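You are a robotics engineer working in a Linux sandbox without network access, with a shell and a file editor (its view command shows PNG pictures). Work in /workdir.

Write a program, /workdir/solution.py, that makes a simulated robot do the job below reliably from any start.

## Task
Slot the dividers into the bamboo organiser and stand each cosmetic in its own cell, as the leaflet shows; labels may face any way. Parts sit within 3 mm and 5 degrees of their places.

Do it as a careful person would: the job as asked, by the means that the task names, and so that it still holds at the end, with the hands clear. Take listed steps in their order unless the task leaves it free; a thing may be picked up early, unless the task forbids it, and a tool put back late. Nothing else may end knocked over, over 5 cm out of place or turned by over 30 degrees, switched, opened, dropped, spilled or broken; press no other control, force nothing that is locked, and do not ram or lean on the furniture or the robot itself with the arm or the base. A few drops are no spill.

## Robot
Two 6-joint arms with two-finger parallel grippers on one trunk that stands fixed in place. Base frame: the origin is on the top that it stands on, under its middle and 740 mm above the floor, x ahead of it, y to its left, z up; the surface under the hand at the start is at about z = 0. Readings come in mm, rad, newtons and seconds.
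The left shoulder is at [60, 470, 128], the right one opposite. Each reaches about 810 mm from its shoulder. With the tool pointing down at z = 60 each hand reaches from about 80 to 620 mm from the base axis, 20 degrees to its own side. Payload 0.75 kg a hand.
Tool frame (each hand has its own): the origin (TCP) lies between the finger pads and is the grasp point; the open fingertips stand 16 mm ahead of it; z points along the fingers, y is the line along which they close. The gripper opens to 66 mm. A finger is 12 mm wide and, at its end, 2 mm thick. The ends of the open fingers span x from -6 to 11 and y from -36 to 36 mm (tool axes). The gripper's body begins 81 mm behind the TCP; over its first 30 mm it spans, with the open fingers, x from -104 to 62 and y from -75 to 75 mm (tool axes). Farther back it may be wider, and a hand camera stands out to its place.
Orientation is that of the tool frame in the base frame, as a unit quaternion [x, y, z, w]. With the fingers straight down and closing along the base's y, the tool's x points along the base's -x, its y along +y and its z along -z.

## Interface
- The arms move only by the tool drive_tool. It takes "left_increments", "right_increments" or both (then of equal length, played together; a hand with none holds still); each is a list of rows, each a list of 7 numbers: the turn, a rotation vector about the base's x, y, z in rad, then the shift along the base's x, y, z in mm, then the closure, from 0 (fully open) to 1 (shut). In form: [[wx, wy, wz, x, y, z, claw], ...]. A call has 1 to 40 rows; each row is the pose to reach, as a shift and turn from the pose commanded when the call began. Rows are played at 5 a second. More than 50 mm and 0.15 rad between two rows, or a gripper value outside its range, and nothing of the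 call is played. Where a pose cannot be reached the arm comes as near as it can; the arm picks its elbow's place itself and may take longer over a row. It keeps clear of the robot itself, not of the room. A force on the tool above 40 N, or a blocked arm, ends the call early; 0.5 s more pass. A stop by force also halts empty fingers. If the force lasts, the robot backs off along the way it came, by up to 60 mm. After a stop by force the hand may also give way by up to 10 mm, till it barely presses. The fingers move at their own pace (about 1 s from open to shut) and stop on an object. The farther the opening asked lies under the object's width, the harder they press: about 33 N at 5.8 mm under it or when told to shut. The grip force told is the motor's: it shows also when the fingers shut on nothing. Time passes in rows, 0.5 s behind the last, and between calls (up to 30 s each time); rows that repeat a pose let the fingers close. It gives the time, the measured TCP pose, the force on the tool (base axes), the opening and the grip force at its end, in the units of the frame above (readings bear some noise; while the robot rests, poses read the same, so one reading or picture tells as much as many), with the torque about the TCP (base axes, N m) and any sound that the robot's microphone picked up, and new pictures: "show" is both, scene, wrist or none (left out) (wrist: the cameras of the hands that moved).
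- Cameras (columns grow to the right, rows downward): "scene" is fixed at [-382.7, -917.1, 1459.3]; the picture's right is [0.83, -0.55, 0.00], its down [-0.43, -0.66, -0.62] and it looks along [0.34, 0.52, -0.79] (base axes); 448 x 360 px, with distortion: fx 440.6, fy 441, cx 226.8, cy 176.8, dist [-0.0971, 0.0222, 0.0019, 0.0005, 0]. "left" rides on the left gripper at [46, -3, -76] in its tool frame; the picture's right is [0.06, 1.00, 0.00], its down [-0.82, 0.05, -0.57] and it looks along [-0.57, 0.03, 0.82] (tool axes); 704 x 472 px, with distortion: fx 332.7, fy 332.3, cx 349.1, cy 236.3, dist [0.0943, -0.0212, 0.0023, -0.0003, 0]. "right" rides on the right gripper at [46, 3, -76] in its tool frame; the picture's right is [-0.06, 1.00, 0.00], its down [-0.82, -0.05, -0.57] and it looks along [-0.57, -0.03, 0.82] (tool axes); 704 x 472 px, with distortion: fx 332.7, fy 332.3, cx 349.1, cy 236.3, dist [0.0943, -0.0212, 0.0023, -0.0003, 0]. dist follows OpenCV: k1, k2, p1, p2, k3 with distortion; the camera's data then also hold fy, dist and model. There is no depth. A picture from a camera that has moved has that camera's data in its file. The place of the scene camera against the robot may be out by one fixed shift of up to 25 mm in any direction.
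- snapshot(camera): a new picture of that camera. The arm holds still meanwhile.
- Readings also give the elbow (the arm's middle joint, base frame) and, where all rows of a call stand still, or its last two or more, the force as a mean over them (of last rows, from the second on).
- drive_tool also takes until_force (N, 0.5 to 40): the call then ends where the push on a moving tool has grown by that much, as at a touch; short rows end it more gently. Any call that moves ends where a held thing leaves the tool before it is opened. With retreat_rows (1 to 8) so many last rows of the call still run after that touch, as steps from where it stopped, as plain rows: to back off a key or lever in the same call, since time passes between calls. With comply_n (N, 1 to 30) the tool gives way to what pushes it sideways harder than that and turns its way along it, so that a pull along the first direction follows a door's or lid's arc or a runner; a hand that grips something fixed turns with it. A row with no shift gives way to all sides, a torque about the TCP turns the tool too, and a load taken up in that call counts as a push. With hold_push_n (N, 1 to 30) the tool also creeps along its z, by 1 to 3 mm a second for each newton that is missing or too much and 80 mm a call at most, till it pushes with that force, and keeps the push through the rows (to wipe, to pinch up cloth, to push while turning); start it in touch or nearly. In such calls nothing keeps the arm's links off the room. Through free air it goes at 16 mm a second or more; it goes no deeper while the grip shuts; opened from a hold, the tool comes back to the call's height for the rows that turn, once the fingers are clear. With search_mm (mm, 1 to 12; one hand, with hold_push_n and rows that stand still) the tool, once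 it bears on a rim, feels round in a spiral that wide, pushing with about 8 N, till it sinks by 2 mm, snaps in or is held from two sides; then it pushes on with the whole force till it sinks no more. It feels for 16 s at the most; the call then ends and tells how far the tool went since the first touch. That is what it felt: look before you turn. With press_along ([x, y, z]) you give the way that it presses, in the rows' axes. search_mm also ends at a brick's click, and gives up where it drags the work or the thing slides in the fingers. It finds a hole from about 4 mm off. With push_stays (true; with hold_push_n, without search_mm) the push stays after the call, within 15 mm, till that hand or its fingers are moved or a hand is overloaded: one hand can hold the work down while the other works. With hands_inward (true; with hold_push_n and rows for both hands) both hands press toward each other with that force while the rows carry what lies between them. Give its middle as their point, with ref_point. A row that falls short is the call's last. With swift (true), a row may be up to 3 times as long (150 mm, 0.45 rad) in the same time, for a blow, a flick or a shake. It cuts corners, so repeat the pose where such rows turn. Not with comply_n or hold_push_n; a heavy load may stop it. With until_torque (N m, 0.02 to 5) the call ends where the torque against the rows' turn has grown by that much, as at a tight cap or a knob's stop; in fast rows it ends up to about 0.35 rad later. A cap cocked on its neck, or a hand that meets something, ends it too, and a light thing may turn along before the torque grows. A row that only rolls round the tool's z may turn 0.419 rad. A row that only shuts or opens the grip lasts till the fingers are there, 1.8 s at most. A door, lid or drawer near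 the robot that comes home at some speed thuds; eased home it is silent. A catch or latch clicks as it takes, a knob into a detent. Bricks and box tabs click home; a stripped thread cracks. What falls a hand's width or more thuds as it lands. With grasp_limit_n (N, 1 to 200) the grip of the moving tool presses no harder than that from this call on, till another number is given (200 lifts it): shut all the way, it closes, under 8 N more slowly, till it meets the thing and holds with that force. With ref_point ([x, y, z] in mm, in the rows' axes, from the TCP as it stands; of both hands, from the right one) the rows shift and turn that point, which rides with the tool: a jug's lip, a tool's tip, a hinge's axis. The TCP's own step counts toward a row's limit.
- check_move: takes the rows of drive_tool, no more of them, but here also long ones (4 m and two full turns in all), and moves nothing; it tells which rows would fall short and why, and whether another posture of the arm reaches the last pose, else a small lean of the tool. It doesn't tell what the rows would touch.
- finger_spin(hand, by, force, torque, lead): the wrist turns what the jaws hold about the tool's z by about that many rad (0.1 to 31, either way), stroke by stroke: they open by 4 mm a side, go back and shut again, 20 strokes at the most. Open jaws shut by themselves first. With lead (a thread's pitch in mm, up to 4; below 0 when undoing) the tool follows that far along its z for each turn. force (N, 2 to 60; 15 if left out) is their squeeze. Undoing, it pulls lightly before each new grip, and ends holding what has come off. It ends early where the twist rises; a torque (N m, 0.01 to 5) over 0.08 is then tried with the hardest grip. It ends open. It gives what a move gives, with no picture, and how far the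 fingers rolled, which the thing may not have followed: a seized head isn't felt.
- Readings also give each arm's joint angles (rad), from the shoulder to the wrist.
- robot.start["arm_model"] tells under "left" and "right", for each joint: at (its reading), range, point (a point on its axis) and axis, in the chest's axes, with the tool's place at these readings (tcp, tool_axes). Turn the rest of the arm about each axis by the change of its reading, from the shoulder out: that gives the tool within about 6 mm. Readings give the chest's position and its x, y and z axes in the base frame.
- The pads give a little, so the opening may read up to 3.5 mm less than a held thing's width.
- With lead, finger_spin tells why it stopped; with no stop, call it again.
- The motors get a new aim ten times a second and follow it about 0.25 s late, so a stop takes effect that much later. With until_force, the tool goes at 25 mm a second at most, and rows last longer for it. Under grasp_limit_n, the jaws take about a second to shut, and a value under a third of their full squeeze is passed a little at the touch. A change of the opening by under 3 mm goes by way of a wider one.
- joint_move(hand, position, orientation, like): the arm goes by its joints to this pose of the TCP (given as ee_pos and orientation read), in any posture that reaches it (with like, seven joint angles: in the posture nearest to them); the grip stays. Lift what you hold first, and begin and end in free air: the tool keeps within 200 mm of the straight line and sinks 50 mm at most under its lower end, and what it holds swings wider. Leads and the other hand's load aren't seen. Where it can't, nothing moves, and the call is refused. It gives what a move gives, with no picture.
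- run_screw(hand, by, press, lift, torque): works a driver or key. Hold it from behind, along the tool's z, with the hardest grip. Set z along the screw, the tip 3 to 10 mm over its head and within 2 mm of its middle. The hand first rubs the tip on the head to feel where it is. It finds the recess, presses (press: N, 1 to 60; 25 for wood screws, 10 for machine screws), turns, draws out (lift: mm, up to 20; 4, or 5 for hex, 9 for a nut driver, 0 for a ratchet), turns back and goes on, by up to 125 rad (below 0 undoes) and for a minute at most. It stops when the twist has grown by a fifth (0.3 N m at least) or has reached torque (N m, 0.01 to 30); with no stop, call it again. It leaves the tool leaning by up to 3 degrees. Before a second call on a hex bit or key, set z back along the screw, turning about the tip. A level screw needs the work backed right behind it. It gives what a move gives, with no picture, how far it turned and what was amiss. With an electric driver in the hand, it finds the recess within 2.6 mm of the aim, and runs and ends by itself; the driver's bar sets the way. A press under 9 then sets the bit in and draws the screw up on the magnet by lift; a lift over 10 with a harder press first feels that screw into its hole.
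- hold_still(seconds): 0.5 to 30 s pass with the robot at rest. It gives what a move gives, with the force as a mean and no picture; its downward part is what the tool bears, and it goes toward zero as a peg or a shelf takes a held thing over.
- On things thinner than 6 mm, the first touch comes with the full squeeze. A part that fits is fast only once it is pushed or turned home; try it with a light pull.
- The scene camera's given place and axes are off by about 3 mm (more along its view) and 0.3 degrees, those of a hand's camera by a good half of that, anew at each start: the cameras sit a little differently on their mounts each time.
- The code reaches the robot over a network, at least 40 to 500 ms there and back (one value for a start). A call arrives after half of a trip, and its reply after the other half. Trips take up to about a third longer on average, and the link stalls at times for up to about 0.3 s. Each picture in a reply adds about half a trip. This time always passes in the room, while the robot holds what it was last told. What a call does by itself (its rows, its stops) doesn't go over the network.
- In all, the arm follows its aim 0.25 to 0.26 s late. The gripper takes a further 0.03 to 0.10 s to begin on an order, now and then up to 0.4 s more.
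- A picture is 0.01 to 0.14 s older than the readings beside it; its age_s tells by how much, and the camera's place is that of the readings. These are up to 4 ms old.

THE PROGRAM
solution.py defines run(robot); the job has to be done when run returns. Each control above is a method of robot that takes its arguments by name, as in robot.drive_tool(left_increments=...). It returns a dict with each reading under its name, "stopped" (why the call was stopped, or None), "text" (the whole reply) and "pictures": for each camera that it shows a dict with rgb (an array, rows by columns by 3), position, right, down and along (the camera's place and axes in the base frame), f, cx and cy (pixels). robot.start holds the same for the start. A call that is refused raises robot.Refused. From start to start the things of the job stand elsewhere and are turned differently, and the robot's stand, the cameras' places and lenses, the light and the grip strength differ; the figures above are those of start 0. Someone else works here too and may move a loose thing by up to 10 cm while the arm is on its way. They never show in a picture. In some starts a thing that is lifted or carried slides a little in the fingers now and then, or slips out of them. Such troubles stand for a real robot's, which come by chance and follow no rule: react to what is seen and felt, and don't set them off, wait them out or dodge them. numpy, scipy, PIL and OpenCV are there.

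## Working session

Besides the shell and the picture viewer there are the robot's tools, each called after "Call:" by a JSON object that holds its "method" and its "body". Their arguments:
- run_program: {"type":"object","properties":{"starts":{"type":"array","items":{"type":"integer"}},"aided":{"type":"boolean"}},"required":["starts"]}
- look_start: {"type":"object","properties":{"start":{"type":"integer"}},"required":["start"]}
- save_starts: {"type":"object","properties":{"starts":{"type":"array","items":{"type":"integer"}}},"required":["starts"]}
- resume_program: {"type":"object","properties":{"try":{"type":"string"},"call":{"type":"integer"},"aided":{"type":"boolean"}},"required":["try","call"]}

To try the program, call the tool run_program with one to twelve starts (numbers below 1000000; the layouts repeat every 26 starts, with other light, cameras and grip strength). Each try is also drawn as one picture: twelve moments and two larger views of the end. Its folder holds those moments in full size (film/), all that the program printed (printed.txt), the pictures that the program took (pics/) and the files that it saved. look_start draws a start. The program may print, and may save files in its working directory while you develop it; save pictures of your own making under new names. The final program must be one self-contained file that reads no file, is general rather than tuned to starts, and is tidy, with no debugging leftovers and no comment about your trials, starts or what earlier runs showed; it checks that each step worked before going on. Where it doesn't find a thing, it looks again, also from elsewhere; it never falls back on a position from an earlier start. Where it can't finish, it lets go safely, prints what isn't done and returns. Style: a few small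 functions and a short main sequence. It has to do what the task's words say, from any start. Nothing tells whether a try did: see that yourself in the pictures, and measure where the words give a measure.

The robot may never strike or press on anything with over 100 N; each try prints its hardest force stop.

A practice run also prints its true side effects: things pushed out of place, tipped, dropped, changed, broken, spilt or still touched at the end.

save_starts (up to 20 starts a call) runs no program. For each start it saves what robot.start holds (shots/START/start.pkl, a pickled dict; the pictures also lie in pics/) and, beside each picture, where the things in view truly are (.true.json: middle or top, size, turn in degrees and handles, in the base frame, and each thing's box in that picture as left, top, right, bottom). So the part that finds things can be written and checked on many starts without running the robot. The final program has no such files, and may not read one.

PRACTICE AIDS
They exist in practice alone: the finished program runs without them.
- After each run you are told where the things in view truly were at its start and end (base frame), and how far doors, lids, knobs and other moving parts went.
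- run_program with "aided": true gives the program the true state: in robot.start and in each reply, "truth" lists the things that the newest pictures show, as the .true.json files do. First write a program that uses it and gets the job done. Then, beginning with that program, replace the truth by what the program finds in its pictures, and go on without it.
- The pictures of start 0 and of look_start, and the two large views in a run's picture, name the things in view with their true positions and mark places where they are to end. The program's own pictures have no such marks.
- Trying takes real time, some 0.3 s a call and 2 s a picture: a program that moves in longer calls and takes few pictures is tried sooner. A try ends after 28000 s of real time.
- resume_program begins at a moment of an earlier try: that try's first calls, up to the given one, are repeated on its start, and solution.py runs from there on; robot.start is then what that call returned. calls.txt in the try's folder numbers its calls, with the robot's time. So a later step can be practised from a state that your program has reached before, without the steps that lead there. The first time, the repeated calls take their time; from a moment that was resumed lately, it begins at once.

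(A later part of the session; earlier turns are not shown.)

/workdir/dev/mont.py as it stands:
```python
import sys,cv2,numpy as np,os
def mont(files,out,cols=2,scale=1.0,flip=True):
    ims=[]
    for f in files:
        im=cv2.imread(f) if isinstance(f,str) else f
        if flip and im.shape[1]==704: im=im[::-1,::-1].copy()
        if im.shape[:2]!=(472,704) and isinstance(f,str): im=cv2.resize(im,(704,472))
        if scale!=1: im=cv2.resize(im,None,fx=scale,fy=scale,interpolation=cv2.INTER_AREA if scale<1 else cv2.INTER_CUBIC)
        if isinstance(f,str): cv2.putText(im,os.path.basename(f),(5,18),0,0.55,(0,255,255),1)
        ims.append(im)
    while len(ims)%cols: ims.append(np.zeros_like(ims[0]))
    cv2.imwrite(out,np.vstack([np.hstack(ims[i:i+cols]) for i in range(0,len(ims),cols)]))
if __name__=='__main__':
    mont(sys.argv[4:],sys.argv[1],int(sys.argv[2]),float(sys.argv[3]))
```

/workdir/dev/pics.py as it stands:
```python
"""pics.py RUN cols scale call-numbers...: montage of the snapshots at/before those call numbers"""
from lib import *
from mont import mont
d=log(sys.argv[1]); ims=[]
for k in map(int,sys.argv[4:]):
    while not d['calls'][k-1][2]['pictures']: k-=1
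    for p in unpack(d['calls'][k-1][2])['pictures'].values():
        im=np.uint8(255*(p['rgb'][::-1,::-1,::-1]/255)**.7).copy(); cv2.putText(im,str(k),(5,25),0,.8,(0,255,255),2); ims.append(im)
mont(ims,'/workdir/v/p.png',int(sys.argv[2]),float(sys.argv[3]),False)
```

```bash
cd /workdir; ps aux | grep r16 | head -3 | cut -c1-150; awk '/^\[127\] MOVE/{f=1} /^\[309\]/{exit} f' runs/023_start140/notes.txt | grep -E "in hand|BLOCKED|entered|over|dipped|pushed|home|lower|TROUBLE|route" | cut -c1-130 | sed -n '1,42p;80,200p'; python dev/pics.py 023_start140 4 .55 141 142 159 160 184 185 305 306
```

```text
agent     9287  0.0  0.0   4320  2688 ?        S    07:19   0:00 grep r16
[127] route 22 0 [296.46  24.88 240.  ] [418.73 315.27 240.  ]
[134] route 22 0 [419.21 314.73 240.  ] [289.14  71.18 240.  ]
[136] route 22 0 [ 131.3 -121.4  240. ] [ 131.46 -120.3   240.  ]
[138] in hand short divider [0.63] 0.59 56 [ 0.15 -0.32 -0.37 -0.74 -0.21 -0.26] 3.10
[139] over [ 0.14 -6.75  0.02  1.47  0.04 44.13] [ 1.8 -2.6 -0.5]
[140] dipped [ 0.3  -6.77 -0.04  2.17  0.44 36.08] [-0.7  1.2 -1.1]
[148] pushed [-0.06 -6.42  0.3  -1.27  0.66 35.58] [-1.3  3.7 -2.9]
[149] pushed [-0.07 -0.06 -0.02 -2.3  -0.37 27.09] [ 1.5 -0.7 -2.1]
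[150] entered [ 0.1   0.04  0.   -2.63  0.43 22.86] [-0.6  3.3 -0.2]
[152] in hand short divider [0.62] 0.62 35 [ 0.1  -0.12 -0.2   0.33 -0.09 -0.01] 3.10
[153] lower [-0.17  0.04  0.1   0.93 -0.33 20.48] [2.5 0.  0.1]
[161] home [-1.27 -0.79  0.06  1.2  -3.08 14.03] [-5.8 10.1 16.7]
[161] BLOCKED
[164] in hand short divider [0.61] 0.59 76 [ 0.11 -1.19 -0.01  0.17 -0.19 -3.23] 3.10
[167] over [-0.18 -6.97 -0.04  2.05 -0.16 43.55] [ 1.3 -2.8 -0.9]
[168] dipped [ 0.49 -6.63  0.    1.58  2.22 32.99] [ 0.2  0.6 -2.2]
[175] pushed [ 0.06 -6.5  -0.02 -2.04  0.67 33.66] [ 2.4 -0.8 -1.4]
[176] pushed [ 0.12 -0.02  0.19 -2.78  0.15 26.86] [ 2.5 -3.9 -0.6]
[177] entered [-0.1  -0.06  0.11 -3.15 -0.08 24.67] [-1.8  5.  -1.5]
[179] in hand short divider [0.64] 0.61 35 [ 0.03 -0.83  0.07 -0.67 -0.08  1.22] 3.10
[180] lower [-0.14 -0.12  0.28  0.94 -1.39 21.72] [ 3.1 -2.8  0.4]
[186] home [-1.19 -0.73 -0.23  1.45 -3.34 14.53] [-2.1  6.4 19.6]
[186] BLOCKED
[189] in hand short divider [0.63] 0.63 35 [ 0.1  -0.99 -0.09 -0.07 -0.14 -2.76] 2.70
[193] over [ 0.48  6.02  0.08 -1.46  0.6  42.57] [-1.7  4.6 -0.3]
[194] dipped [-0.11  6.45  0.08 -0.58 -1.81 38.54] [-1.   3.1  1.8]
[196] pushed [ 0.2   6.01  0.2   1.82 -0.51 38.36] [-0.6  3.  -1. ]
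[197] pushed [ 0.   -0.04 -0.01  2.4   0.43 28.52] [-0.7  2.7 -1.5]
[198] entered [-0.01  0.08  0.    2.58 -1.   23.24] [ 1.5 -1.9 -0.6]
[200] in hand short divider [0.58] 0.58 76 [ 0.01 -0.12  0.14  0.09  0.02 -0.01] 2.70
[201] lower [-0.08 -0.27  0.03  1.24 -0.53 20.85] [-1.6  4.3 -1.3]
[205] home [-0.96 -0.77 -0.15  3.12 -1.57 13.78] [-5.8 10.7 20.2]
[205] BLOCKED
[208] in hand short divider [0.6] 0.60 76 [ 0.03  1.14 -0.01 -0.34 -0.08 -2.56] 2.70
[215] over [ 0.34  6.92  0.13 -2.08  0.53 42.76] [-1.9  3.7 -2.8]
[216] dipped [-0.08  6.59 -0.29 -0.95 -1.33 38.61] [ 3.  -5.2  2.7]
[218] pushed [ 0.12  5.9  -0.05  2.49 -0.43 38.5 ] [-0.1  0.8 -0.5]
[220] pushed [ 0.34 -0.37  0.17  2.69  0.2  27.25] [-0.2  1.6  0.5]
[221] entered [ 0.1  -0.06 -0.25  1.28 -0.49 22.07] [ 2.  -4.7 -2. ]
[223] in hand short divider [0.62] 0.58 76 [ 0.   -0.79 -0.03 -0.26 -0.12  1.05] 2.70
[224] lower [ 0.02 -0.08  0.24  0.93  1.31 20.48] [-1.3  4.  -2. ]
[228] home [-1.41 -0.68  0.19  2.78 -3.03 15.17] [-2.8  5.2 21.9]
[307] in hand short divider [0.63] 0.60 56 [-0.06 -0.23  0.11  0.61  0.   -4.47] 2.70
[307] BLOCKED
[308] TROUBLE the short divider does not go in
[308] route 22 0 [ 130.98 -121.14  240.  ] [ 390. -370.  280.]
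[311] route 22 0 [266.36  65.66 240.  ] [390. 370. 280.]
[349] route 22 0 [388.21 369.85 281.03] [224.1   88.65 240.  ]
[357] route 22 0 [223.37  88.93 240.  ] [297.27 -25.29 240.  ]
[358] route 3 1 [ 390.68 -369.19  275.45] [196.72 -26.89 254.76]
[362] in hand short divider [0.67 0.62] 0.54 35 [-0.   -0.25 -0.66  2.18 -0.38 -0.6 ] 34.90
[370] route 22 0 [315.87   5.66 257.4 ] [390. 370. 280.]
[372] route 22 0 [211.94   4.29 240.  ] [181.35 -14.79 240.  ]
[373] route 14 0 [388.94 370.79 281.56] [105.47 195.47 240.  ]
[373] route 14 0 [388.94 370.79 281.56] [105.47 195.47 240.  ]
[376] in hand short divider [0.75] 0.75 1 [ 0.08  0.41  0.3  -0.51 -0.03  0.38] 3.10
[384] over [-0.18 -7.01 -0.08  2.76  0.03 43.56] [1.6 6.9 1.1]
[385] dipped [-0.22 -6.55  0.11  1.03 -0.15 38.28] [-1.6 -7.3 -1.7]
[390] pushed [ 0.03 -6.11  0.   -1.22  0.27 37.15] [ 1.6  2.2 -0.5]
[393] pushed [ 0.31  0.12 -0.05 -3.24  0.23 32.94] [ -4.5 -14.3  -1.7]
[394] entered [ 0.53 -0.24 -0.08 -0.44  0.79 29.56] [ 3.4 11.2  9.5]
[396] in hand short divider [0.73] 0.54 6 [ 0.1  10.01 -0.1  -0.65  0.02 -0.43] 3.10
[396] BLOCKED
[399] in hand short divider [0.78] 0.78 1 [ 0.    1.02  0.12 -0.29 -0.01  0.47] 3.10
[404] over [-0.36 -6.95 -0.13  1.59 -0.67 43.51] [-1.  -6.5 -1.4]
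[405] dipped [-0.35 -6.75 -0.14  1.06 -0.46 33.38] [ 1.3 10.   0.4]
[413] pushed [-0.54 -6.36 -0.16 -0.93 -1.46 34.13] [ 0.8 -2.3 -0.7]
[420] pushed [-0.06  1.03  0.08 -2.11 -0.69 24.5 ] [ 0.  -6.2 -2.2]
[421] entered [ 0.25  0.11 -0.26 -1.72  0.59 23.76] [3.6 8.4 1.5]
[423] in hand short divider [0.66] 0.61 35 [ 0.03  1.49  0.06  0.3  -0.34  1.11] 3.10
[424] lower [ 0.17  0.32 -0.09 -0.15  0.53 18.03] [3.1 7.1 0.8]
[425] home [ 0.38 -0.08 -0.33  0.66  0.79  0.34] [ 0.6 -5.2  2.9]
[429] route 22 0 [179.54  32.96 240.  ] [ 390. -370.  280.]
[431] route 22 0 [ 54.59 194.49 240.  ] [363.81 314.73 240.  ]
[438] route 22 0 [365.18 313.88 240.  ] [267.36 114.49 240.  ]
[440] route 22 0 [ 383.88 -368.17  278.2 ] [137.47 -86.61 240.  ]
[440] route 22 0 [ 383.88 -368.17  278.2 ] [137.47 -86.61 240.  ]
[443] in hand short divider [0.61] 0.61 56 [ 0.06  0.22  0.16 -1.52 -0.02  0.17] 3.10
[444] over [ 0.67  6.86 -0.32 -1.52  0.25 42.35] [-0.3  0.8 -2. ]
[445] dipped [-0.02  6.48 -0.16 -0.68 -1.76 38.3 ] [ 2.4 -5.4  0. ]
[447] pushed [ 0.48  6.62  0.18  1.09  0.08 34.02] [-2.1  2.3 -1.5]
[450] pushed [ 0.21 -0.13  0.15  1.86  0.15 29.97] [-0.3  0.9 -1.6]
[451] entered [-0.03  0.11  0.05  1.45 -1.74 23.71] [-0.6 -1.1 -1. ]
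[453] in hand short divider [0.59] 0.52 92 [ 0.02 -0.02  0.1  -0.32  0.01  0.24] 3.10
[454] lower [-0.46 -0.22  0.01  1.62 -2.51 20.78] [ 3.4 -5.8  0.2]
[458] home [-1.1  -0.85  0.13  3.04 -2.74 11.95] [-5.   9.  19.8]
[458] BLOCKED
[461] in hand short divider [0.56] 0.53 105 [ 0.02 -0.71  0.01 -0.98 -0.06 -5.09] 2.70
[463] over [ 0.12  6.87  0.12 -1.44 -0.52 42.58] [-0.6  0.  -0.7]
[464] dipped [ 0.13  6.64  0.05 -0.27 -0.45 36.52] [ 2.5 -4.2 -0.8]
[466] pushed [ 0.15  6.74  0.06  1.1  -0.4  34.65] [ 0.2 -1.2 -0.8]
[468] pushed [ 0.16 -0.11 -0.1   2.16  0.15 29.82] [ 1.4 -3.4  0.5]
[469] entered [-0.06  0.13  0.03  1.59 -0.89 24.32] [-0.1 -0.1 -3. ]
[471] in hand short divider [0.53] 0.49 105 [-0.01 -0.07  0.12 -1.14 -0.09  0.88] 2.70
[472] lower [-0.28 -0.04 -0.09  0.96 -1.32 22.38] [ 1.3 -1.6  0.3]
[474] home [ 0.08 -0.13  0.04  1.37  0.51 -1.45] [ 1.7 -1.7  7.3]
[478] route 22 0 [270.13 111.74 240.  ] [390. 370. 280.]
[480] route 22 0 [ 105.5  -128.31  240.  ] [ 474.02 -186.96  240.  ]
[489] route 22 0 [ 494.97 -193.85  240.  ] [288.68  88.6  240.  ]
[492] TROUBLE dropped primer [304. 121. 182.]
[494] route 22 0 [297.23  96.87 240.  ] [ 390. -370.  280.]
[532] route 22 0 [390.78 369.12 282.48] [346.13 230.4  240.  ]
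[538] route 22 0 [365.23 222.47 240.  ] [323.25 143.23 240.  ]
[540] route 22 0 [ 389.35 -369.88  278.11] [137.25 -86.49 240.  ]
[540] route 22 0 [ 389.35 -369.88  278.11] [137.25 -86.49 240.  ]
[543] in hand primer [0.88 0.71] 0.79 1 [ 0.08 -1.99  0.15  0.73 -0.12  2.11] 25.00
[554] route 22 0 [356.33 175.3  240.  ] [314.33 135.46 240.  ]
[561] route 22 0 [314.11 136.9  240.  ] [318.1  134.81 240.  ]
[562] route 22 0 [135.83 -87.36 240.  ] [136.77 -86.89 240.  ]
[564] in hand primer [0.69 0.71] 0.70 1 [ 0.27  0.15 -0.   -0.38 -0.25  0.31] 25.00
[573] route 22 0 [135.81 -87.46 240.  ] [ 390. -370.  280.]
[574] route 22 0 [319.56 134.39 240.  ] [334.79 351.87 240.  ]
[579] route 22 0 [336.55 320.69 240.  ] [352.33  61.69 240.  ]
[581] route 22 0 [ 384.39 -370.4   280.95] [ 269.36 -179.39  240.  ]
[581] route 22 0 [ 384.39 -370.4   280.95] [ 269.36 -179.39  240.  ]
[584] in hand face mist [0.72 0.65] 0.68 2 [-0.08  1.08  0.09  0.83  0.04  2.15] 19.50
[593] route 22 0 [ 268.62 -180.08  240.  ] [ 390. -370.  280.]
[594] route 22 0 [278.74  59.05 240.  ] [313.97  92.75 240.  ]
[600] route 22 0 [314.57  92.71 240.  ] [314.89  95.97 240.  ]
[601] route 22 0 [ 388.84 -370.15  277.65] [137.35 -85.75 240.  ]
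[601] route 22 0 [ 388.84 -370.15  277.65] [137.35 -85.75 240.  ]
[604] in hand face mist [0.81 0.77] 0.79 1 [ 0.54  0.04 -0.   -0.17 -0.04 -0.57] 19.70
[618] route 22 0 [314.15  96.22 240.  ] [313.36  96.54 240.  ]
[625] route 22 0 [314.32  94.54 240.  ] [314.12  93.59 240.  ]
[626] route 22 0 [136.05 -85.55 240.  ] [137.11 -86.2  240.  ]
[628] in hand face mist [0.75 0.78] 0.77 1 [ 0.65  0.05  0.    0.66  0.07 -0.66] 19.70
[636] route 22 0 [312.91  93.3  240.  ] [390. 370. 280.]
[638] route 22 0 [135.92 -85.55 240.  ] [ 343.03 -255.93  240.  ]
[646] route 22 0 [ 344.   -248.28  240.  ] [287.5    5.32 240.  ]
[647] route 22 0 [388.88 369.24 281.54] [112.   184.35 240.  ]
[647] route 22 0 [388.88 369.24 281.54] [112.   184.35 240.  ]
[650] in hand lip gloss [0.74 0.62] 0.67 7 [ 0.22  1.06 -0.04  0.45 -0.14 -0.32] 20.80
[661] route 22 0 [260.88  37.94 240.  ] [ 181.06 -261.65  240.  ]
[668] route 22 0 [ 181.15 -262.75  240.  ] [268.68 -19.11 240.  ]
[669] route 22 0 [112.51 183.75 240.  ] [112.17 183.74 240.  ]
[671] in hand kabuki brush [0.61 0.34] 0.45 105 [ 0.09 -0.69 -0.    0.76 -0.17 -1.48] 32.10
[682] route 22 0 [137.63 227.07 240.  ] [390. 370. 280.]
[683] route 22 0 [288.06 -35.06 240.  ] [ 195.08 -334.12  240.  ]
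[689] route 22 0 [ 218.41 -357.4   240.  ] [242.01  91.03 240.  ]
[692] TROUBLE dropped red lipstick [ 222. -352.  204.]
[694] route 22 0 [ 198.84 -328.02  241.53] [ 390. -370.  280.]
[732] route 22 0 [ 390.82 -370.34  278.89] [ 191.37 -388.12  240.  ]
[739] route 22 0 [ 191.22 -386.89  240.  ] [ 300.   -106.82  240.  ]
[740] route 22 0 [387.85 370.   282.13] [168.23  84.84 240.  ]
[740] route 22 0 [387.85 370.   282.13] [168.23  84.84 240.  ]
[743] in hand red lipstick [0.65 0.63] 0.59 56 [-0.01  3.05 -0.35 -2.13  0.17 -2.28] 21.00
[749] route 22 0 [168.64  84.82 240.  ] [390. 370. 280.]
[750] route 22 0 [ 302.09 -112.39  240.  ] [ 302.08 -176.53  240.  ]
[757] route 22 0 [ 305.46 -136.06  240.  ] [237.96  88.79 240.  ]
[758] route 22 0 [390.   369.84 282.62] [198.86 263.02 240.  ]
[758] route 22 0 [390.   369.84 282.62] [198.86 263.02 240.  ]
[761] in hand red lipstick [0.66 0.69] 0.62 18 [ 0.03  0.57  0.03  0.42  0.12 -1.3 ] 21.00
[773] route 22 0 [197.43 260.21 240.  ] [390. 370. 280.]
[774] route 22 0 [259.82  73.39 240.  ] [ 404.42 -101.16  240.  ]
[778] TROUBLE the pink lipstick is not where it was
[778] route 22 0 [ 405.7  -100.07  240.  ] [ 390. -370.  280.]
[816] route 22 0 [ 390.62 -369.06  278.3 ] [390.21 -90.3  240.  ]
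[822] route 22 0 [405.44 -82.67 240.  ] [239.58  46.4  240.  ]
[823] route 14 0 [389.53 369.56 281.16] [102.65 195.52 240.  ]
[823] route 14 0 [389.53 369.56 281.16] [102.65 195.52 240.  ]
[826] in hand pink lipstick [0.47 0.68] 0.58 92 [-0.2   0.23 -0.07  0.77 -0.05 -0.83] 20.80
[834] route 22 0 [224.47  38.84 240.  ] [ 390. -370.  280.]
[836] route 22 0 [ 51.71 194.39 240.  ] [ 98.21 185.65 240.  ]
```

View /workdir/v/p.png

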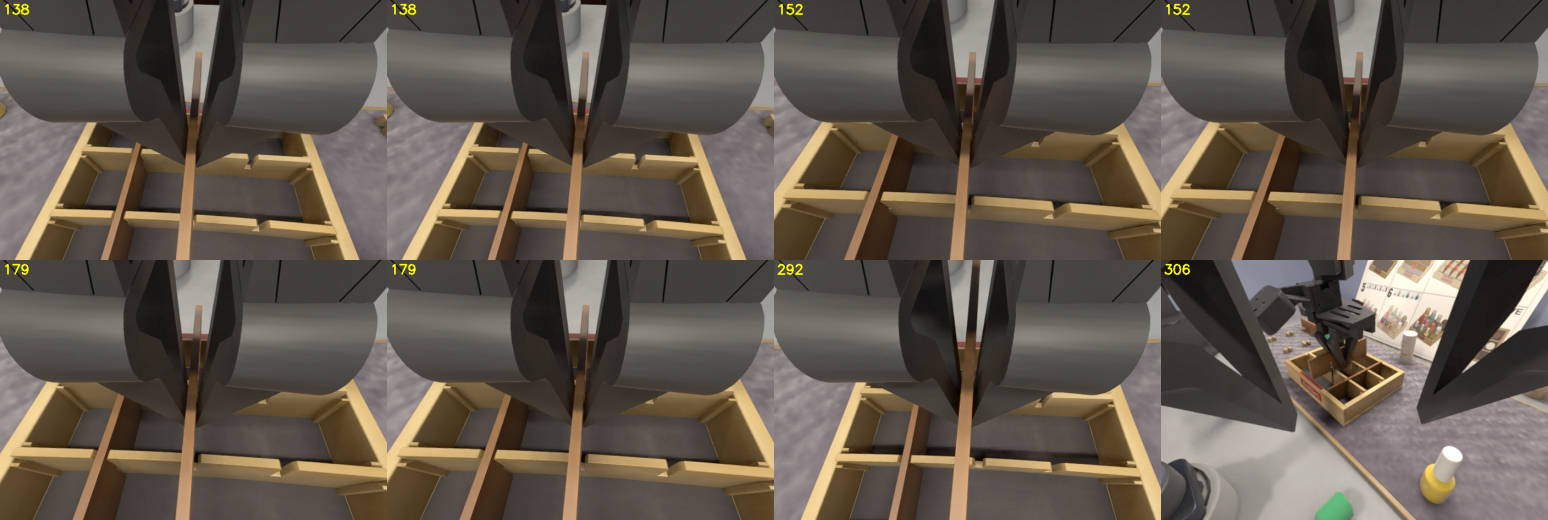

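```bash
cd /workdir; wc -l src/*; cat src/a_core.py src/b_arm.py
```

```text
   88 src/a_core.py
  140 src/b_arm.py
  138 src/c_vision.py
   70 src/d_kit.py
  140 src/e_things.py
  132 src/f_colour.py
  238 src/g_scene.py
  247 src/h_plan.py
  267 src/i_handle.py
   97 src/z_main.py
 1557 total
"""Build the make-up organiser as its leaflet shows: dividers first, then the cosmetics row by row.

Lengths are in mm. A pose is a 4 x 4 matrix in the base frame; most helpers take stacks of them.
"""
from collections import namedtuple
from copy import copy
from itertools import islice, product

import cv2
import numpy as np
from numpy.linalg import inv, norm
from scipy.optimize import least_squares
from scipy.spatial.transform import Rotation


class Trouble(Exception):
    """A step did not work out."""


def attempt(step, *args):
    """Try a step, and say what went wrong if it did not work out. Returns whether it did."""
    try:
        step(*args)
    except Trouble as trouble:
        print("Trouble:", trouble)
        note("TROUBLE", trouble)
        return False
    return True


# ---------------------------------------------------------------- poses

def shift(x=0.0, y=0.0, z=0.0):
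    x, y, z = np.broadcast_arrays(x, y, z)
    pose = np.tile(np.eye(4), x.shape + (1, 1))
    pose[..., :3, 3] = np.stack([x, y, z], -1)
    return pose


def turn(axis, angle):
    i, j = {"x": (1, 2), "y": (2, 0), "z": (0, 1)}[axis]
    pose = np.tile(np.eye(4), np.shape(angle) + (1, 1))
    pose[..., i, i] = pose[..., j, j] = np.cos(angle)
    pose[..., j, i], pose[..., i, j] = np.sin(angle), -np.sin(angle)
    return pose


def flat(x, y, yaw, z=0.0):
    return shift(x, y, z) @ turn("z", yaw)


def twist(step):
    """The pose of a rotation vector followed by a shift."""
    step = np.asarray(step, float)
    pose = shift(*np.moveaxis(step[..., 3:], -1, 0))
    pose[..., :3, :3] = Rotation.from_rotvec(step[..., :3].reshape(-1, 3)).as_matrix().reshape(step.shape[:-1] + (3, 3))
    return pose


def step_between(start, end):
    """Rotation vector and shift, in base axes, that lead from one pose to another."""
    rotation = Rotation.from_matrix(end[:3, :3] @ start[:3, :3].T).as_rotvec()
    return np.r_[rotation, end[:3, 3] - start[:3, 3]]


def stepped(pose, step):
    moved = twist(step)
    moved[:3, :3], moved[:3, 3] = moved[:3, :3] @ pose[:3, :3], pose[:3, 3] + step[3:]
    return moved


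def carry(pose, points):
    return np.asarray(points, float) @ np.swapaxes(pose[..., :3, :3], -1, -2) + pose[..., None, :3, 3]


def rings(*radii, count):
    """The origin, then points in circles around it."""
    angles = np.linspace(0, 2 * np.pi, count, endpoint=False)
    return np.vstack([(0, 0), *(radius * np.c_[np.cos(angles), np.sin(angles)] for radius in radii)])


def unit(vectors):
    return vectors / (norm(vectors, axis=-1, keepdims=True) + 1e-12)


deg = np.radians
DOWN = turn("y", np.pi)

# ---------------------------------------------------------------- arms

UPPER_ARM, FOREARM, HAND, OPENING = shift(59.55, 0, 300), 300.0, 199.7, 66.0
JOINT_LOW = np.array([-2.95, -1.7, 0.36, -2.0, 0.35, -2.95])
JOINT_HIGH = np.array([2.95, 1.17, 2.95, 2.0, 2.13, 2.95])
FRICTION = np.array([0.0052, 0.0128, 0.0075, 0.002, 0.002, 0.0055])
LEVER = np.array([200.0, 200.0, 200.0, 1.0, 1.0, 1.0])
# How far an arm may differ from its readings: joint offsets, then the seats of its base, its hand and its camera.
ARM_DOUBT = np.r_[0.015, 0.007, 0.005, 0.04, 0.03, 0.04, 0.005, 0.005, 1e-4, 2, 2, 3,
                  0.002, 0.002, 1e-4, 0.8, 0.8, 1.2, 0.003, 0.003, 0.003, 1.5, 1.5, 2.5]


class Arm:
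    """One arm. Joint angles are always the motors' readings; poses are true ones unless called as read."""

    def __init__(self, robot, side):
        self.robot, self.side, self.sign = robot, side, 1 if side == "right" else -1
        self.shoulder, self.error, self.closure = shift(60, -470 * self.sign, 128), np.zeros(24), 0.0
        self.read(robot.start)
        self.mount = inv(self.as_read(self.q)) @ camera_pose(robot.start["pictures"][side])
        self.aim = self.as_read(self.q - self.sag(self.q))

    def links(self, q, error=None):
        """Poses of the elbow, the wrist and the tool."""
        error = self.error if error is None else error
        q, sign, base = np.moveaxis(q + error[..., :6], -1, 0), self.sign, self.shoulder @ twist(error[..., 6:12])
        elbow = base @ turn("z", sign * q[0]) @ turn("y", q[1]) @ UPPER_ARM @ turn("y", q[2])
        wrist = elbow @ shift(z=FOREARM) @ turn("z", sign * q[3]) @ turn("y", q[4])
        return elbow, wrist, wrist @ turn("z", sign * q[5]) @ shift(z=HAND) @ twist(error[..., 12:18])

    def tool_at(self, q):
        return self.links(q)[2]

    def as_read(self, q):
        return self.links(q, np.zeros(24))[2]

    @property
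    def tool(self):
        return self.tool_at(self.q)

    def is_at(self, tool):
        return norm(step_between(tool, self.tool) * LEVER) < 30

    def joints_for(self, tool):
        tool = inv(self.shoulder @ twist(self.error[6:12])) @ tool @ inv(twist(self.error[12:18]))
        x, y, z = np.moveaxis(tool[..., :3, 3] - HAND * tool[..., :3, 2], -1, 0)
        upper, crank = norm(UPPER_ARM[:3, 3]), np.arctan2(UPPER_ARM[0, 3], UPPER_ARM[2, 3])
        bend = np.arccos(np.clip((x * x + y * y + z * z - upper ** 2 - FOREARM ** 2) / (2 * upper * FOREARM), -1, 1))
        waist = np.arctan2(y, x)
        lean = np.arctan2(np.hypot(x, y), z) - np.arctan2(FOREARM * np.sin(bend), upper + FOREARM * np.cos(bend))
        rest = turn("y", -lean - bend) @ turn("z", -waist) @ tool
        return np.stack([self.sign * waist, lean - crank, bend + crank,
                         self.sign * np.arctan2(rest[..., 1, 2], rest[..., 0, 2]),
                         np.arccos(np.clip(rest[..., 2, 2], -1, 1)),
                         self.sign * np.arctan2(rest[..., 2, 1], -rest[..., 2, 0])], -1) - self.error[:6]

    def sag(self, q):
        """How far the soft joints give under the arm's own weight."""
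        outward = [np.cos(q[0]), self.sign * np.sin(q[0]), 0]
        elbow, wrist, tool = ((link - self.shoulder)[:3, 3] @ outward for link in self.links(q, np.zeros(24)))
        outer = 0.45 * (elbow + wrist) + 0.5 * wrist + 0.4 * tool
        return np.array([0, 2.7e-5 * (0.4 * elbow + outer), 1.9e-5 * (outer - 1.8 * elbow), 0, 0, 0])

    def read(self, reply):
        tool = shift(*reply[self.side + "_ee_pos"])
        tool[:3, :3] = Rotation.from_quat(reply[self.side + "_orientation"]).as_matrix()
        self.q = np.delete(reply[self.side + "_joint angles"], 2)
        self.refine(tool)
        self.gap, self.force = reply[self.side + "_finger_gap"], np.array(reply[self.side + "_force"])

    def refine(self, tool):
        """Correct the coarse joint angles by the finer reading of the tool's pose."""
        here = self.as_read(self.q)
        slopes = np.array([step_between(here, near) for near in self.as_read(self.q + 1e-4 * np.eye(6))]) * LEVER / 1e-4
        self.q = self.q + np.linalg.solve(slopes @ slopes.T + 1e4 * np.eye(6), slopes @ (step_between(here, tool) * LEVER))

    def look(self):
        picture = self.robot.snapshot(camera=self.side)["pictures"][self.side]
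        self.refine(camera_pose(picture) @ inv(self.mount))
        return View(self, picture)

    def send(self, aims, closure):
        """Play commanded poses; raises Trouble if the robot ends the call early."""
        steps = [(a, step_between(a, b)) for a, b in zip([self.aim, *aims], aims)]
        counts = [int(max(norm(step[:3]) / 0.14, norm(step[3:]) / 45)) + 1 for _, step in steps]
        aims = [stepped(a, step * k / count) for (a, step), count in zip(steps, counts) for k in range(1, count + 1)]
        for first in range(0, len(aims), 40):
            part = aims[first:first + 40]
            rows = [[*map(float, step_between(self.aim, aim)), float(closure)] for aim in part]
            reply = self.robot.drive_tool(**{self.side + "_increments": rows})
            self.read(reply)
            self.aim, self.closure = part[-1], closure
            if reply["stopped"] or "out of reach" in reply["text"]:
                self.aim = self.as_read(self.q - self.sag(self.q))
                raise Trouble(f"the {self.side} arm stopped short ({reply['stopped'] or 'out of reach'})")

    def follow(self, path, pace=30.0, learn=0.5):
        """Go through joint angles at pace mm a row, pushing through the joints' friction and then easing off.

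        The share learn of the miss at the end is put down to an error in the commanded pose.
        """
        corners = np.vstack([self.q, path])
        fine = np.vstack([corners[:1], *(np.linspace(a, b, 11)[1:] for a, b in zip(corners, corners[1:]))])
        travel = norm(np.diff(self.tool_at(fine)[:, :3, 3], axis=0), axis=1)
        length = np.r_[0, np.cumsum(np.maximum(travel, 270 * norm(np.diff(fine, axis=0), axis=1)) + 1e-9)]
        stops = np.linspace(0, length[-1], int(length[-1] / pace) + 2)
        way = np.stack([np.interp(stops, length, angles) for angles in fine.T], 1)
        goals = list(zip(way[1:], FRICTION * np.clip(np.diff(way, axis=0) / 0.001, -1, 1)))
        goals += [goals[-1]] * 2 + [(way[-1], 0)]
        self.send([self.as_read(q - self.sag(q) + push) for q, push in goals], self.closure)
        miss = step_between(self.as_read(way[-1]), self.as_read(self.q))
        self.aim = stepped(self.aim, learn * miss * min(1, 4 / norm(miss * LEVER)))

    def glide(self, goal, pace=15.0, learn=0.5):
        """Go straight to a tool pose."""
        step = step_between(self.tool, goal)
        count = int(norm(step * LEVER) / 15) + 1
        self.follow(self.joints_for(np.array([stepped(self.tool, step * k / count) for k in range(1, count + 1)])), pace, learn)

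    def settle(self, goal, within, tip=np.eye(4), depth=1.8):
        """Bring the tip of what the hand holds to where the goal has it. The wrist, which sticks least, does the fine work."""
        for _ in range(7):
            miss = step_between(self.tool @ tip, goal @ tip)
            if abs(miss[5]) > depth or norm(miss[3:5]) > 3.5 or norm(miss[:3]) > 0.03:
                self.glide(goal)
            elif norm(miss[3:5]) > within:
                weights, turns = np.array([25, 25, 80, 1, 1, 0.3]), np.eye(6)[3:]
                slopes = np.array([step_between(self.tool @ tip, near @ tip) for near in self.tool_at(self.q + 1e-4 * turns)]) / 1e-4
                self.follow([self.q + np.linalg.lstsq((slopes * weights).T, miss * weights, rcond=None)[0] @ turns])
            else:
                return

    def set_gap(self, gap):
        """Open or shut the fingers without moving the hand."""
        self.send([self.aim] * 2, np.clip(1 - gap / OPENING, 0, 1))


def slack(q):
    """How far joint angles stay inside their useful range."""
    return np.minimum(q - JOINT_LOW, JOINT_HIGH - q).min(-1)
```

```bash
cd /workdir; cat src/h_plan.py
```

```text
# ---------------------------------------------------------------- planning

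BITE = shift(3, 0, 10)
LIFT, STAND_OFF, PLAY = 55.0, 50.0, 7.0
GOOD, FAIR = 26.0, 16.0
# The hand behind the fingers as balls (x, y, z, radius): its rail, its camera, its bracket and the wrist.
BODY = np.array([(x, y, -87, 21) for x in (-20, 10) for y in np.linspace(-62, 62, 9)] + [(32, 0, -90, 18), (51, 0, -81, 19)]
                + [(x, y, -117, 32) for x in (-55, -75, -95) for y in (-6, 6)] + [(0, 0, z, 42) for z in (-120, -150, -180, -210)])
HULL = np.vstack([BODY, [(0, y, z, 28) for y in (-35, 35) for z in (-45, -8)]])


def hand_balls(gap):
    z = np.array([16.7, 11, 5, -2, -10, -20, -30, -42, -55, -68])
    near, far, inner, outer = (np.interp(z, (-68, -55, -40, -20, 0, 16.7), sizes) for sizes in (
        (-30, -27, -22, -14.6, -7.3, -1.2), (28, 26, 22, 15.3, 12, 9.1), (8, 6.5, 5, 3.2, 1.5, 0), (45, 29, 27, 19, 10, 2)))
    return np.vstack([np.c_[x, side * (gap / 2 + y), z, np.clip(-z / 20, 0, 4)]
                      for x in (near, (near + far) / 2, far) for y in (inner, outer) for side in (-1, 1)] + [BODY])


def arm_balls(arm, q, balls):
    """Centres and radii of the balls that ride on the tool, and of those that stand for the forearm."""
    elbow, wrist, tool = arm.links(q)
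    forearm = np.linspace(elbow[..., :3, 3], wrist[..., :3, 3], 6, axis=-2)
    return np.concatenate([carry(tool, balls[:, :3]), forearm], -2), np.r_[balls[:, 3], 75, 50, 45, 45, 45, 45]


def room(arm, q, balls, things):
    """How far the arm, and the balls that ride on its tool, keep from the things."""
    centres, radii = arm_balls(arm, q, balls)
    return (clearance(things, centres) - radii).min(-1)


def leeway(arm, q):
    """How far a hand keeps from its arm's base, as the robot reckons it: by the readings and with the fingers open."""
    base = Round("shoulder", shift(*arm.shoulder[:2, 3]), [(0, 85, 111, 111, None), (85, 170, 60, 60, None)])
    return base.distance(carry(arm.as_read(q), hand_balls(OPENING)[:, :3])).min(-1)


class Limb:
    """An arm as an obstacle for the other one."""

    def __init__(self, arm, q):
        self.centres, self.radii = arm_balls(arm, q, HULL)

    def distance(self, points):
        return (norm(points[..., None, :] - self.centres, axis=-1) - self.radii).min(-1)


def lift_off(scene, thing):
    """The shift that lifts a thing clear: straight up, unless something overhangs it."""
    ways = np.c_[rings(18, count=8), np.full(9, LIFT)]
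    points = carry(thing.pose, thing.shell) + ways[:, None, None] * np.array([0.4, 0.7, 1])[:, None, None]
    free = np.minimum(clearance(scene.others(thing, *scene.floors), points).min((1, 2)), 8)
    return shift(*ways[np.argmax(free + 5 * (np.arange(9) == 0)) if isinstance(thing, Cosmetic) else 0])


def rate(scene, arm, thing, pose, grips, gap, lift, ignore=()):
    """For each grip on a thing at this pose: the best spin about the thing's axis, and its score (below 0: no way)."""
    tools = (pose @ thing.spins @ grips[:, None]).reshape(-1, 4, 4)
    stations = [tools, tools @ shift(z=-STAND_OFF), lift @ tools, tools @ shift(z=-STAND_OFF / 2), shift(*lift[:3, 3] / 2) @ tools]
    q = arm.joints_for(np.array(stations))
    itself = copy(thing)
    itself.pose = pose
    near = [other for other in scene.others(thing, *scene.floors, *ignore) if other.distance(pose[None, :3, 3])[0] < 330 or other.name == "wall"]
    reach, slant = slack(q).min(0), np.degrees(leaning(tools @ DOWN))
    free = np.where((reach > 0.03) & (slant < 62), np.minimum(leeway(arm, q[:3]).min(0) - 4, 14), -1)
    for number, angles in enumerate(q):
        left = free > 0
        touchable = scene.floors + [itself] * (number in (0, 3))
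        clear = room(arm, angles[left], hand_balls(gap), touchable) > 1.5
        free[left] = np.minimum(free[left], np.where(clear, room(arm, angles[left], hand_balls(gap), near) - 2, -1))
    score = 10 + 6 * np.sqrt(np.abs(free)) + 40 * np.minimum(reach, 0.25) - slant / 6 - slant ** 2 / 600
    for mishap in scene.mishaps:
        score *= np.where(norm((tools - mishap) * (70, 70, 70, 1), axis=(1, 2)) < 60, 0.7, 1)
    score = np.where(free > 0, score, -1).reshape(len(grips), -1)
    return thing.spins[score.argmax(1)], score.max(1)


# One hand's part in moving a thing; before is the move of the other hand from which it takes the thing over.
Move = namedtuple("Move", "score arm width spin grip goal lift before", defaults=[None] * 3)


def grips_at(place, tilts):
    return place @ turn("y", deg(tilts)) @ DOWN @ inv(BITE)


def both(one, two):
    """The score of two steps that both have to work."""
    return np.where(np.minimum(one, two) > 0, 0.6 * np.minimum(one, two) + 0.2 * (one + two), -1)


def plan(scene, thing, goal, start=None, ignore=()):
    """The best way to take a thing to the goal; None if there is none."""
    moves = []
    start, lift = (thing.pose, lift_off(scene, thing)) if start is None else (start, shift(z=LIFT))
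    for arm, (place, width, dislike) in product(scene.arms, thing.holds):
        grips = grips_at(place, np.arange(-130, 131, 10))
        spins, taking = rate(scene, arm, thing, start, grips, width + 2 * PLAY, lift, ignore)
        grips, spins, taking = grips[taking > 0], spins[taking > 0], taking[taking > 0]
        if len(grips):
            turns, leaving = rate(scene, arm, thing, goal, grips, width + PLAY + 2, shift(z=LIFT), ignore)
            moves += [Move(score - dislike, arm, width, spin, grip, goal @ end, lift)
                      for score, grip, spin, end in zip(both(taking, leaving), grips, spins, turns) if score > 0]
    if not moves and isinstance(thing, Divider):
        moves = relays(scene, thing, goal, ignore)
    return max(moves, key=lambda move: move.score, default=None)


def meetings(arms, grips):
    """For each grip of the left hand with each of the right: how well both can hold a thing in mid-air, and its best pose."""
    x, yaw, roll = np.mgrid[260:341:80, 0:360:30, -90:91:15].reshape(3, -1)
    poses, ease = flat(x, 0, deg(yaw), 200) @ turn("x", deg(roll)), []
    for arm in arms:
        tools = poses @ grips[:, None]
        own_side = -arm.sign * (tools @ shift(z=-HAND))[..., 1, 3]
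        off_trunk = (norm(carry(tools @ shift(z=-STAND_OFF), BODY[:, :3])[..., :2], axis=-1) - BODY[:, 3]).min(-1) - 65
        ease.append(np.min([120 * slack(arm.joints_for(tools)), own_side / 3, off_trunk, 75 - np.degrees(leaning(tools @ DOWN))], 0))
    centres, radii, ease = carry(grips, HULL[:, :3]), HULL[:, 3], both(ease[0][:, None] - 5, ease[1] - 5)
    apart = np.array([(norm(one[:, None] - centres[:, None], axis=-1) - radii[:, None] - radii).min((1, 2)) for one in centres])
    return both(ease.max(-1), np.minimum(2 * apart - 10, 40)), poses[ease.argmax(-1)]


def relays(scene, thing, goal, ignore):
    """Moves that end with a divider at its goal after the hands have passed it between them once or twice."""
    holds = [((thing.spins[:, None] @ grips_at(place, np.arange(-45, 46, 15))).reshape(-1, 4, 4), width) for place, width, _ in thing.holds]
    grips, widths = np.concatenate([part for part, _ in holds]), [width for part, width in holds for _ in part]
    table, lift, ends = meetings(scene.arms, grips), shift(z=LIFT), []

    def rated(arm, pose, play):
        return zip(*map(np.concatenate, zip(*(rate(scene, arm, thing, pose, part, width + play, lift, ignore) for part, width in holds))))

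    for arm in scene.arms:
        moves = [Move(score, arm, widths[k], spin, grips[k], lift=lift) for k, (spin, score) in enumerate(rated(arm, thing.pose, 2 * PLAY))]
        for _ in range(2):
            merit, places = (part if arm is scene.arms[0] else part.swapaxes(0, 1) for part in table)
            merit, arm = both(np.array([[move.score] for move in moves]), merit) - 4, scene.partner(arm)
            moves = [Move(merit[i, k], arm, widths[k], np.eye(4), grips[k], before=moves[i]._replace(goal=places[i, k]))
                     for k, i in enumerate(merit.argmax(0))]
            ends += [move._replace(score=both(move.score, score), goal=goal @ spin) for move, (spin, score) in zip(moves, rated(arm, goal, PLAY + 2))]
    return [move for move in ends if move.score > 0]


def free_spots(scene, thing, goal):
    """Level places with room to stand a thing on its way to the goal, the best first."""
    spots = np.moveaxis(np.mgrid[110:560:10.0, -400:400:10, 30:31], 0, -1)[:, :, 0]
    ground = scene.ground(spots)
    level = np.all([scene.ground(spots + (x, y, 0)) == ground for x in (-22, 22) for y in (-22, 22)], 0) & (ground < FLOOR)
    merit = np.minimum(clearance(scene.others(thing, *scene.floors), spots), 85) - 999 * ~level
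    for place in thing.pose, goal:
        arm = min(scene.arms, key=lambda one: norm(one.shoulder[:2, 3] - place[:2, 3]))
        distance = norm(spots[..., :2] - arm.shoulder[:2, 3], axis=-1)
        merit -= 0.4 * np.maximum(np.abs(distance - 380) - 110, 0) + 0.02 * norm(spots - place[:3, 3], axis=-1)
    return [shift(*spot[:2], scene.ground(spot[None])[0]) for spot in peaks(spots, merit, 8, 55)]


def stopovers(scene, thing, goal):
    """Poses to leave a thing in, each with the pose to take it to next and a handicap.

    A fallen thing that can only be gripped from straight above is first laid down somewhere more open.
    """
    spots = free_spots(scene, thing, goal)
    yield from ((spot, goal, 0) for spot in spots)
    if leaning(thing.pose) > 0.01:
        for spot, yaw in product(spots[:5], deg(np.arange(0, 360, 45))):
            lying = scene.grounded(thing, (spot @ turn("z", yaw) @ turn("y", deg(90)) @ shift(z=-thing.height / 2))[None])[0]
            if np.ptp(scene.ground(carry(lying, 1.2 * thing.shell - (0, 0, 10)))) == 0:
                yield lying, spot, 5


def by_way_of_spot(scene, thing, goal, onward=True):
    """The best move to a place from which a thing can go on, and the score of the worse of the two legs."""
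    best = None, -np.inf
    for stop, then, handicap in stopovers(scene, thing, goal):
        if best[1] > GOOD - handicap:
            break
        first = plan(scene, thing, stop)
        second = plan(scene, thing, then, stop) if first and onward else first
        if second and min(first.score, second.score) - handicap > best[1]:
            best = first, min(first.score, second.score) - handicap
    return best


def next_move(scene, thing, goal, movable):
    """What to move next, and how, to get a thing to its goal: directly, by way of a free spot, or after clearing the way."""
    direct = plan(scene, thing, goal)
    if direct and direct.score > GOOD:
        return thing, direct
    first, score = by_way_of_spot(scene, thing, goal) if isinstance(thing, Cosmetic) else (None, -np.inf)
    if direct and direct.score > max(score - 5, FAIR):
        return thing, direct
    if score > FAIR:
        return thing, first
    sites = np.array([thing.pose[:3, 3], goal[:3, 3]]) + (0, 0, 40)
    for other in sorted((one for one in movable if one is not thing), key=lambda one: one.distance(sites).min())[:4]:
        freed = plan(scene, thing, goal, ignore=[other])
        if freed and freed.score > (direct.score + 3 if direct else 0) and (aside := by_way_of_spot(scene, other, other.pose, False)[0]):
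            return other, aside
    if direct or first:
        return thing, direct or first
    raise Trouble(f"there is no way to move the {thing.name}")


def exits(arm, q):
    """Joint angles above the given ones from which to travel on, the best first."""
    tool = arm.tool_at(q)
    ways = np.array([(x, y, max(height - tool[2, 3], 0)) for height in (240, 200, 160, 0) for x, y in rings(50, 100, 160, count=12)])
    ways = ways[np.argsort(norm(ways[:, :2], axis=1) - 1.5 * ways[:, 2], kind="stable")]
    angles = arm.joints_for(shift(*ways.T) @ tool)
    return angles[(slack(angles) > 0.02) & (np.abs(angles - q).max(1) < 1.5)]


def route(scene, arm, goal, balls, load=None):
    """Joint angles that lead up from where the arm is, across and down to the goal, clear of everything; None if there are none."""
    things = scene.others(load) + [Limb(scene.partner(arm), scene.partner(arm).q)]

    def clear(start, end, margin):
        count = int(max(norm((arm.tool_at(start) - arm.tool_at(end))[:3, 3]) / 10, np.abs(end - start).max() / 0.08)) + 2
        return room(arm, np.linspace(start, end, count), balls, things).min() > margin

    for wish in (22, 14, 8, 3):
        ends = [(q, min(wish, room(arm, q, balls, things) - 1.5)) for q in (arm.q, goal)]
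        ups, downs = (list(islice((via for via in exits(arm, q) if clear(q, via, margin)), 4)) for q, margin in ends)
        for middle in [], [arm.joints_for(stance(300, -250 * arm.sign, 260, 0, 0))]:
            for up, down in product(ups, downs):
                way = [up, *middle, down]
                if all(clear(start, end, wish) for start, end in zip(way, way[1:])):
                    note("route", wish, len(middle), arm.tool_at(up)[:3, 3], arm.tool_at(down)[:3, 3])
                    return [*way, goal]
    return None


def stance(x, y, z, yaw, tilt):
    return flat(x, y, deg(yaw), z) @ turn("y", deg(tilt)) @ DOWN


def vantage(scene, arm, thing, goal):
    """The pose from which an idle hand best sees the other one let a thing down on its goal."""
    worker, target = scene.partner(arm), scene.tray if scene.contains(goal) else goal
    limbs = [Limb(worker, q) for q in worker.joints_for(shift(z=[0, -LIFT]) @ worker.tool)]
    yaws = np.repeat(np.arange(-170, 181, 10), 2)
    stances = flat(*target[:2, 3], deg(50 * arm.sign + yaws)) @ np.array([stance(-250, 0, 180, 0, -16), stance(-205, 0, 180, 0, -12)] * 36)
    q, balls, points = arm.joints_for(stances), hand_balls(OPENING), carry(thing.pose, thing.shell)
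    free = (slack(q) > 0.05) & (room(arm, q, balls, scene.others()) > 20) & (room(arm, q, balls, limbs) > 40)
    merits = [unhidden((tool @ arm.mount)[:3, 3], points, scene.others(thing)).mean() - abs(yaw) / 300 + 0.1 * arm.is_at(tool)
              for tool, yaw in zip(stances[free], yaws[free])]
    best = stances[free][np.argsort(merits)[::-1][:4]]
    return next((tool for tool in best if route(scene, arm, arm.joints_for(tool), balls)), arm.tool)
```

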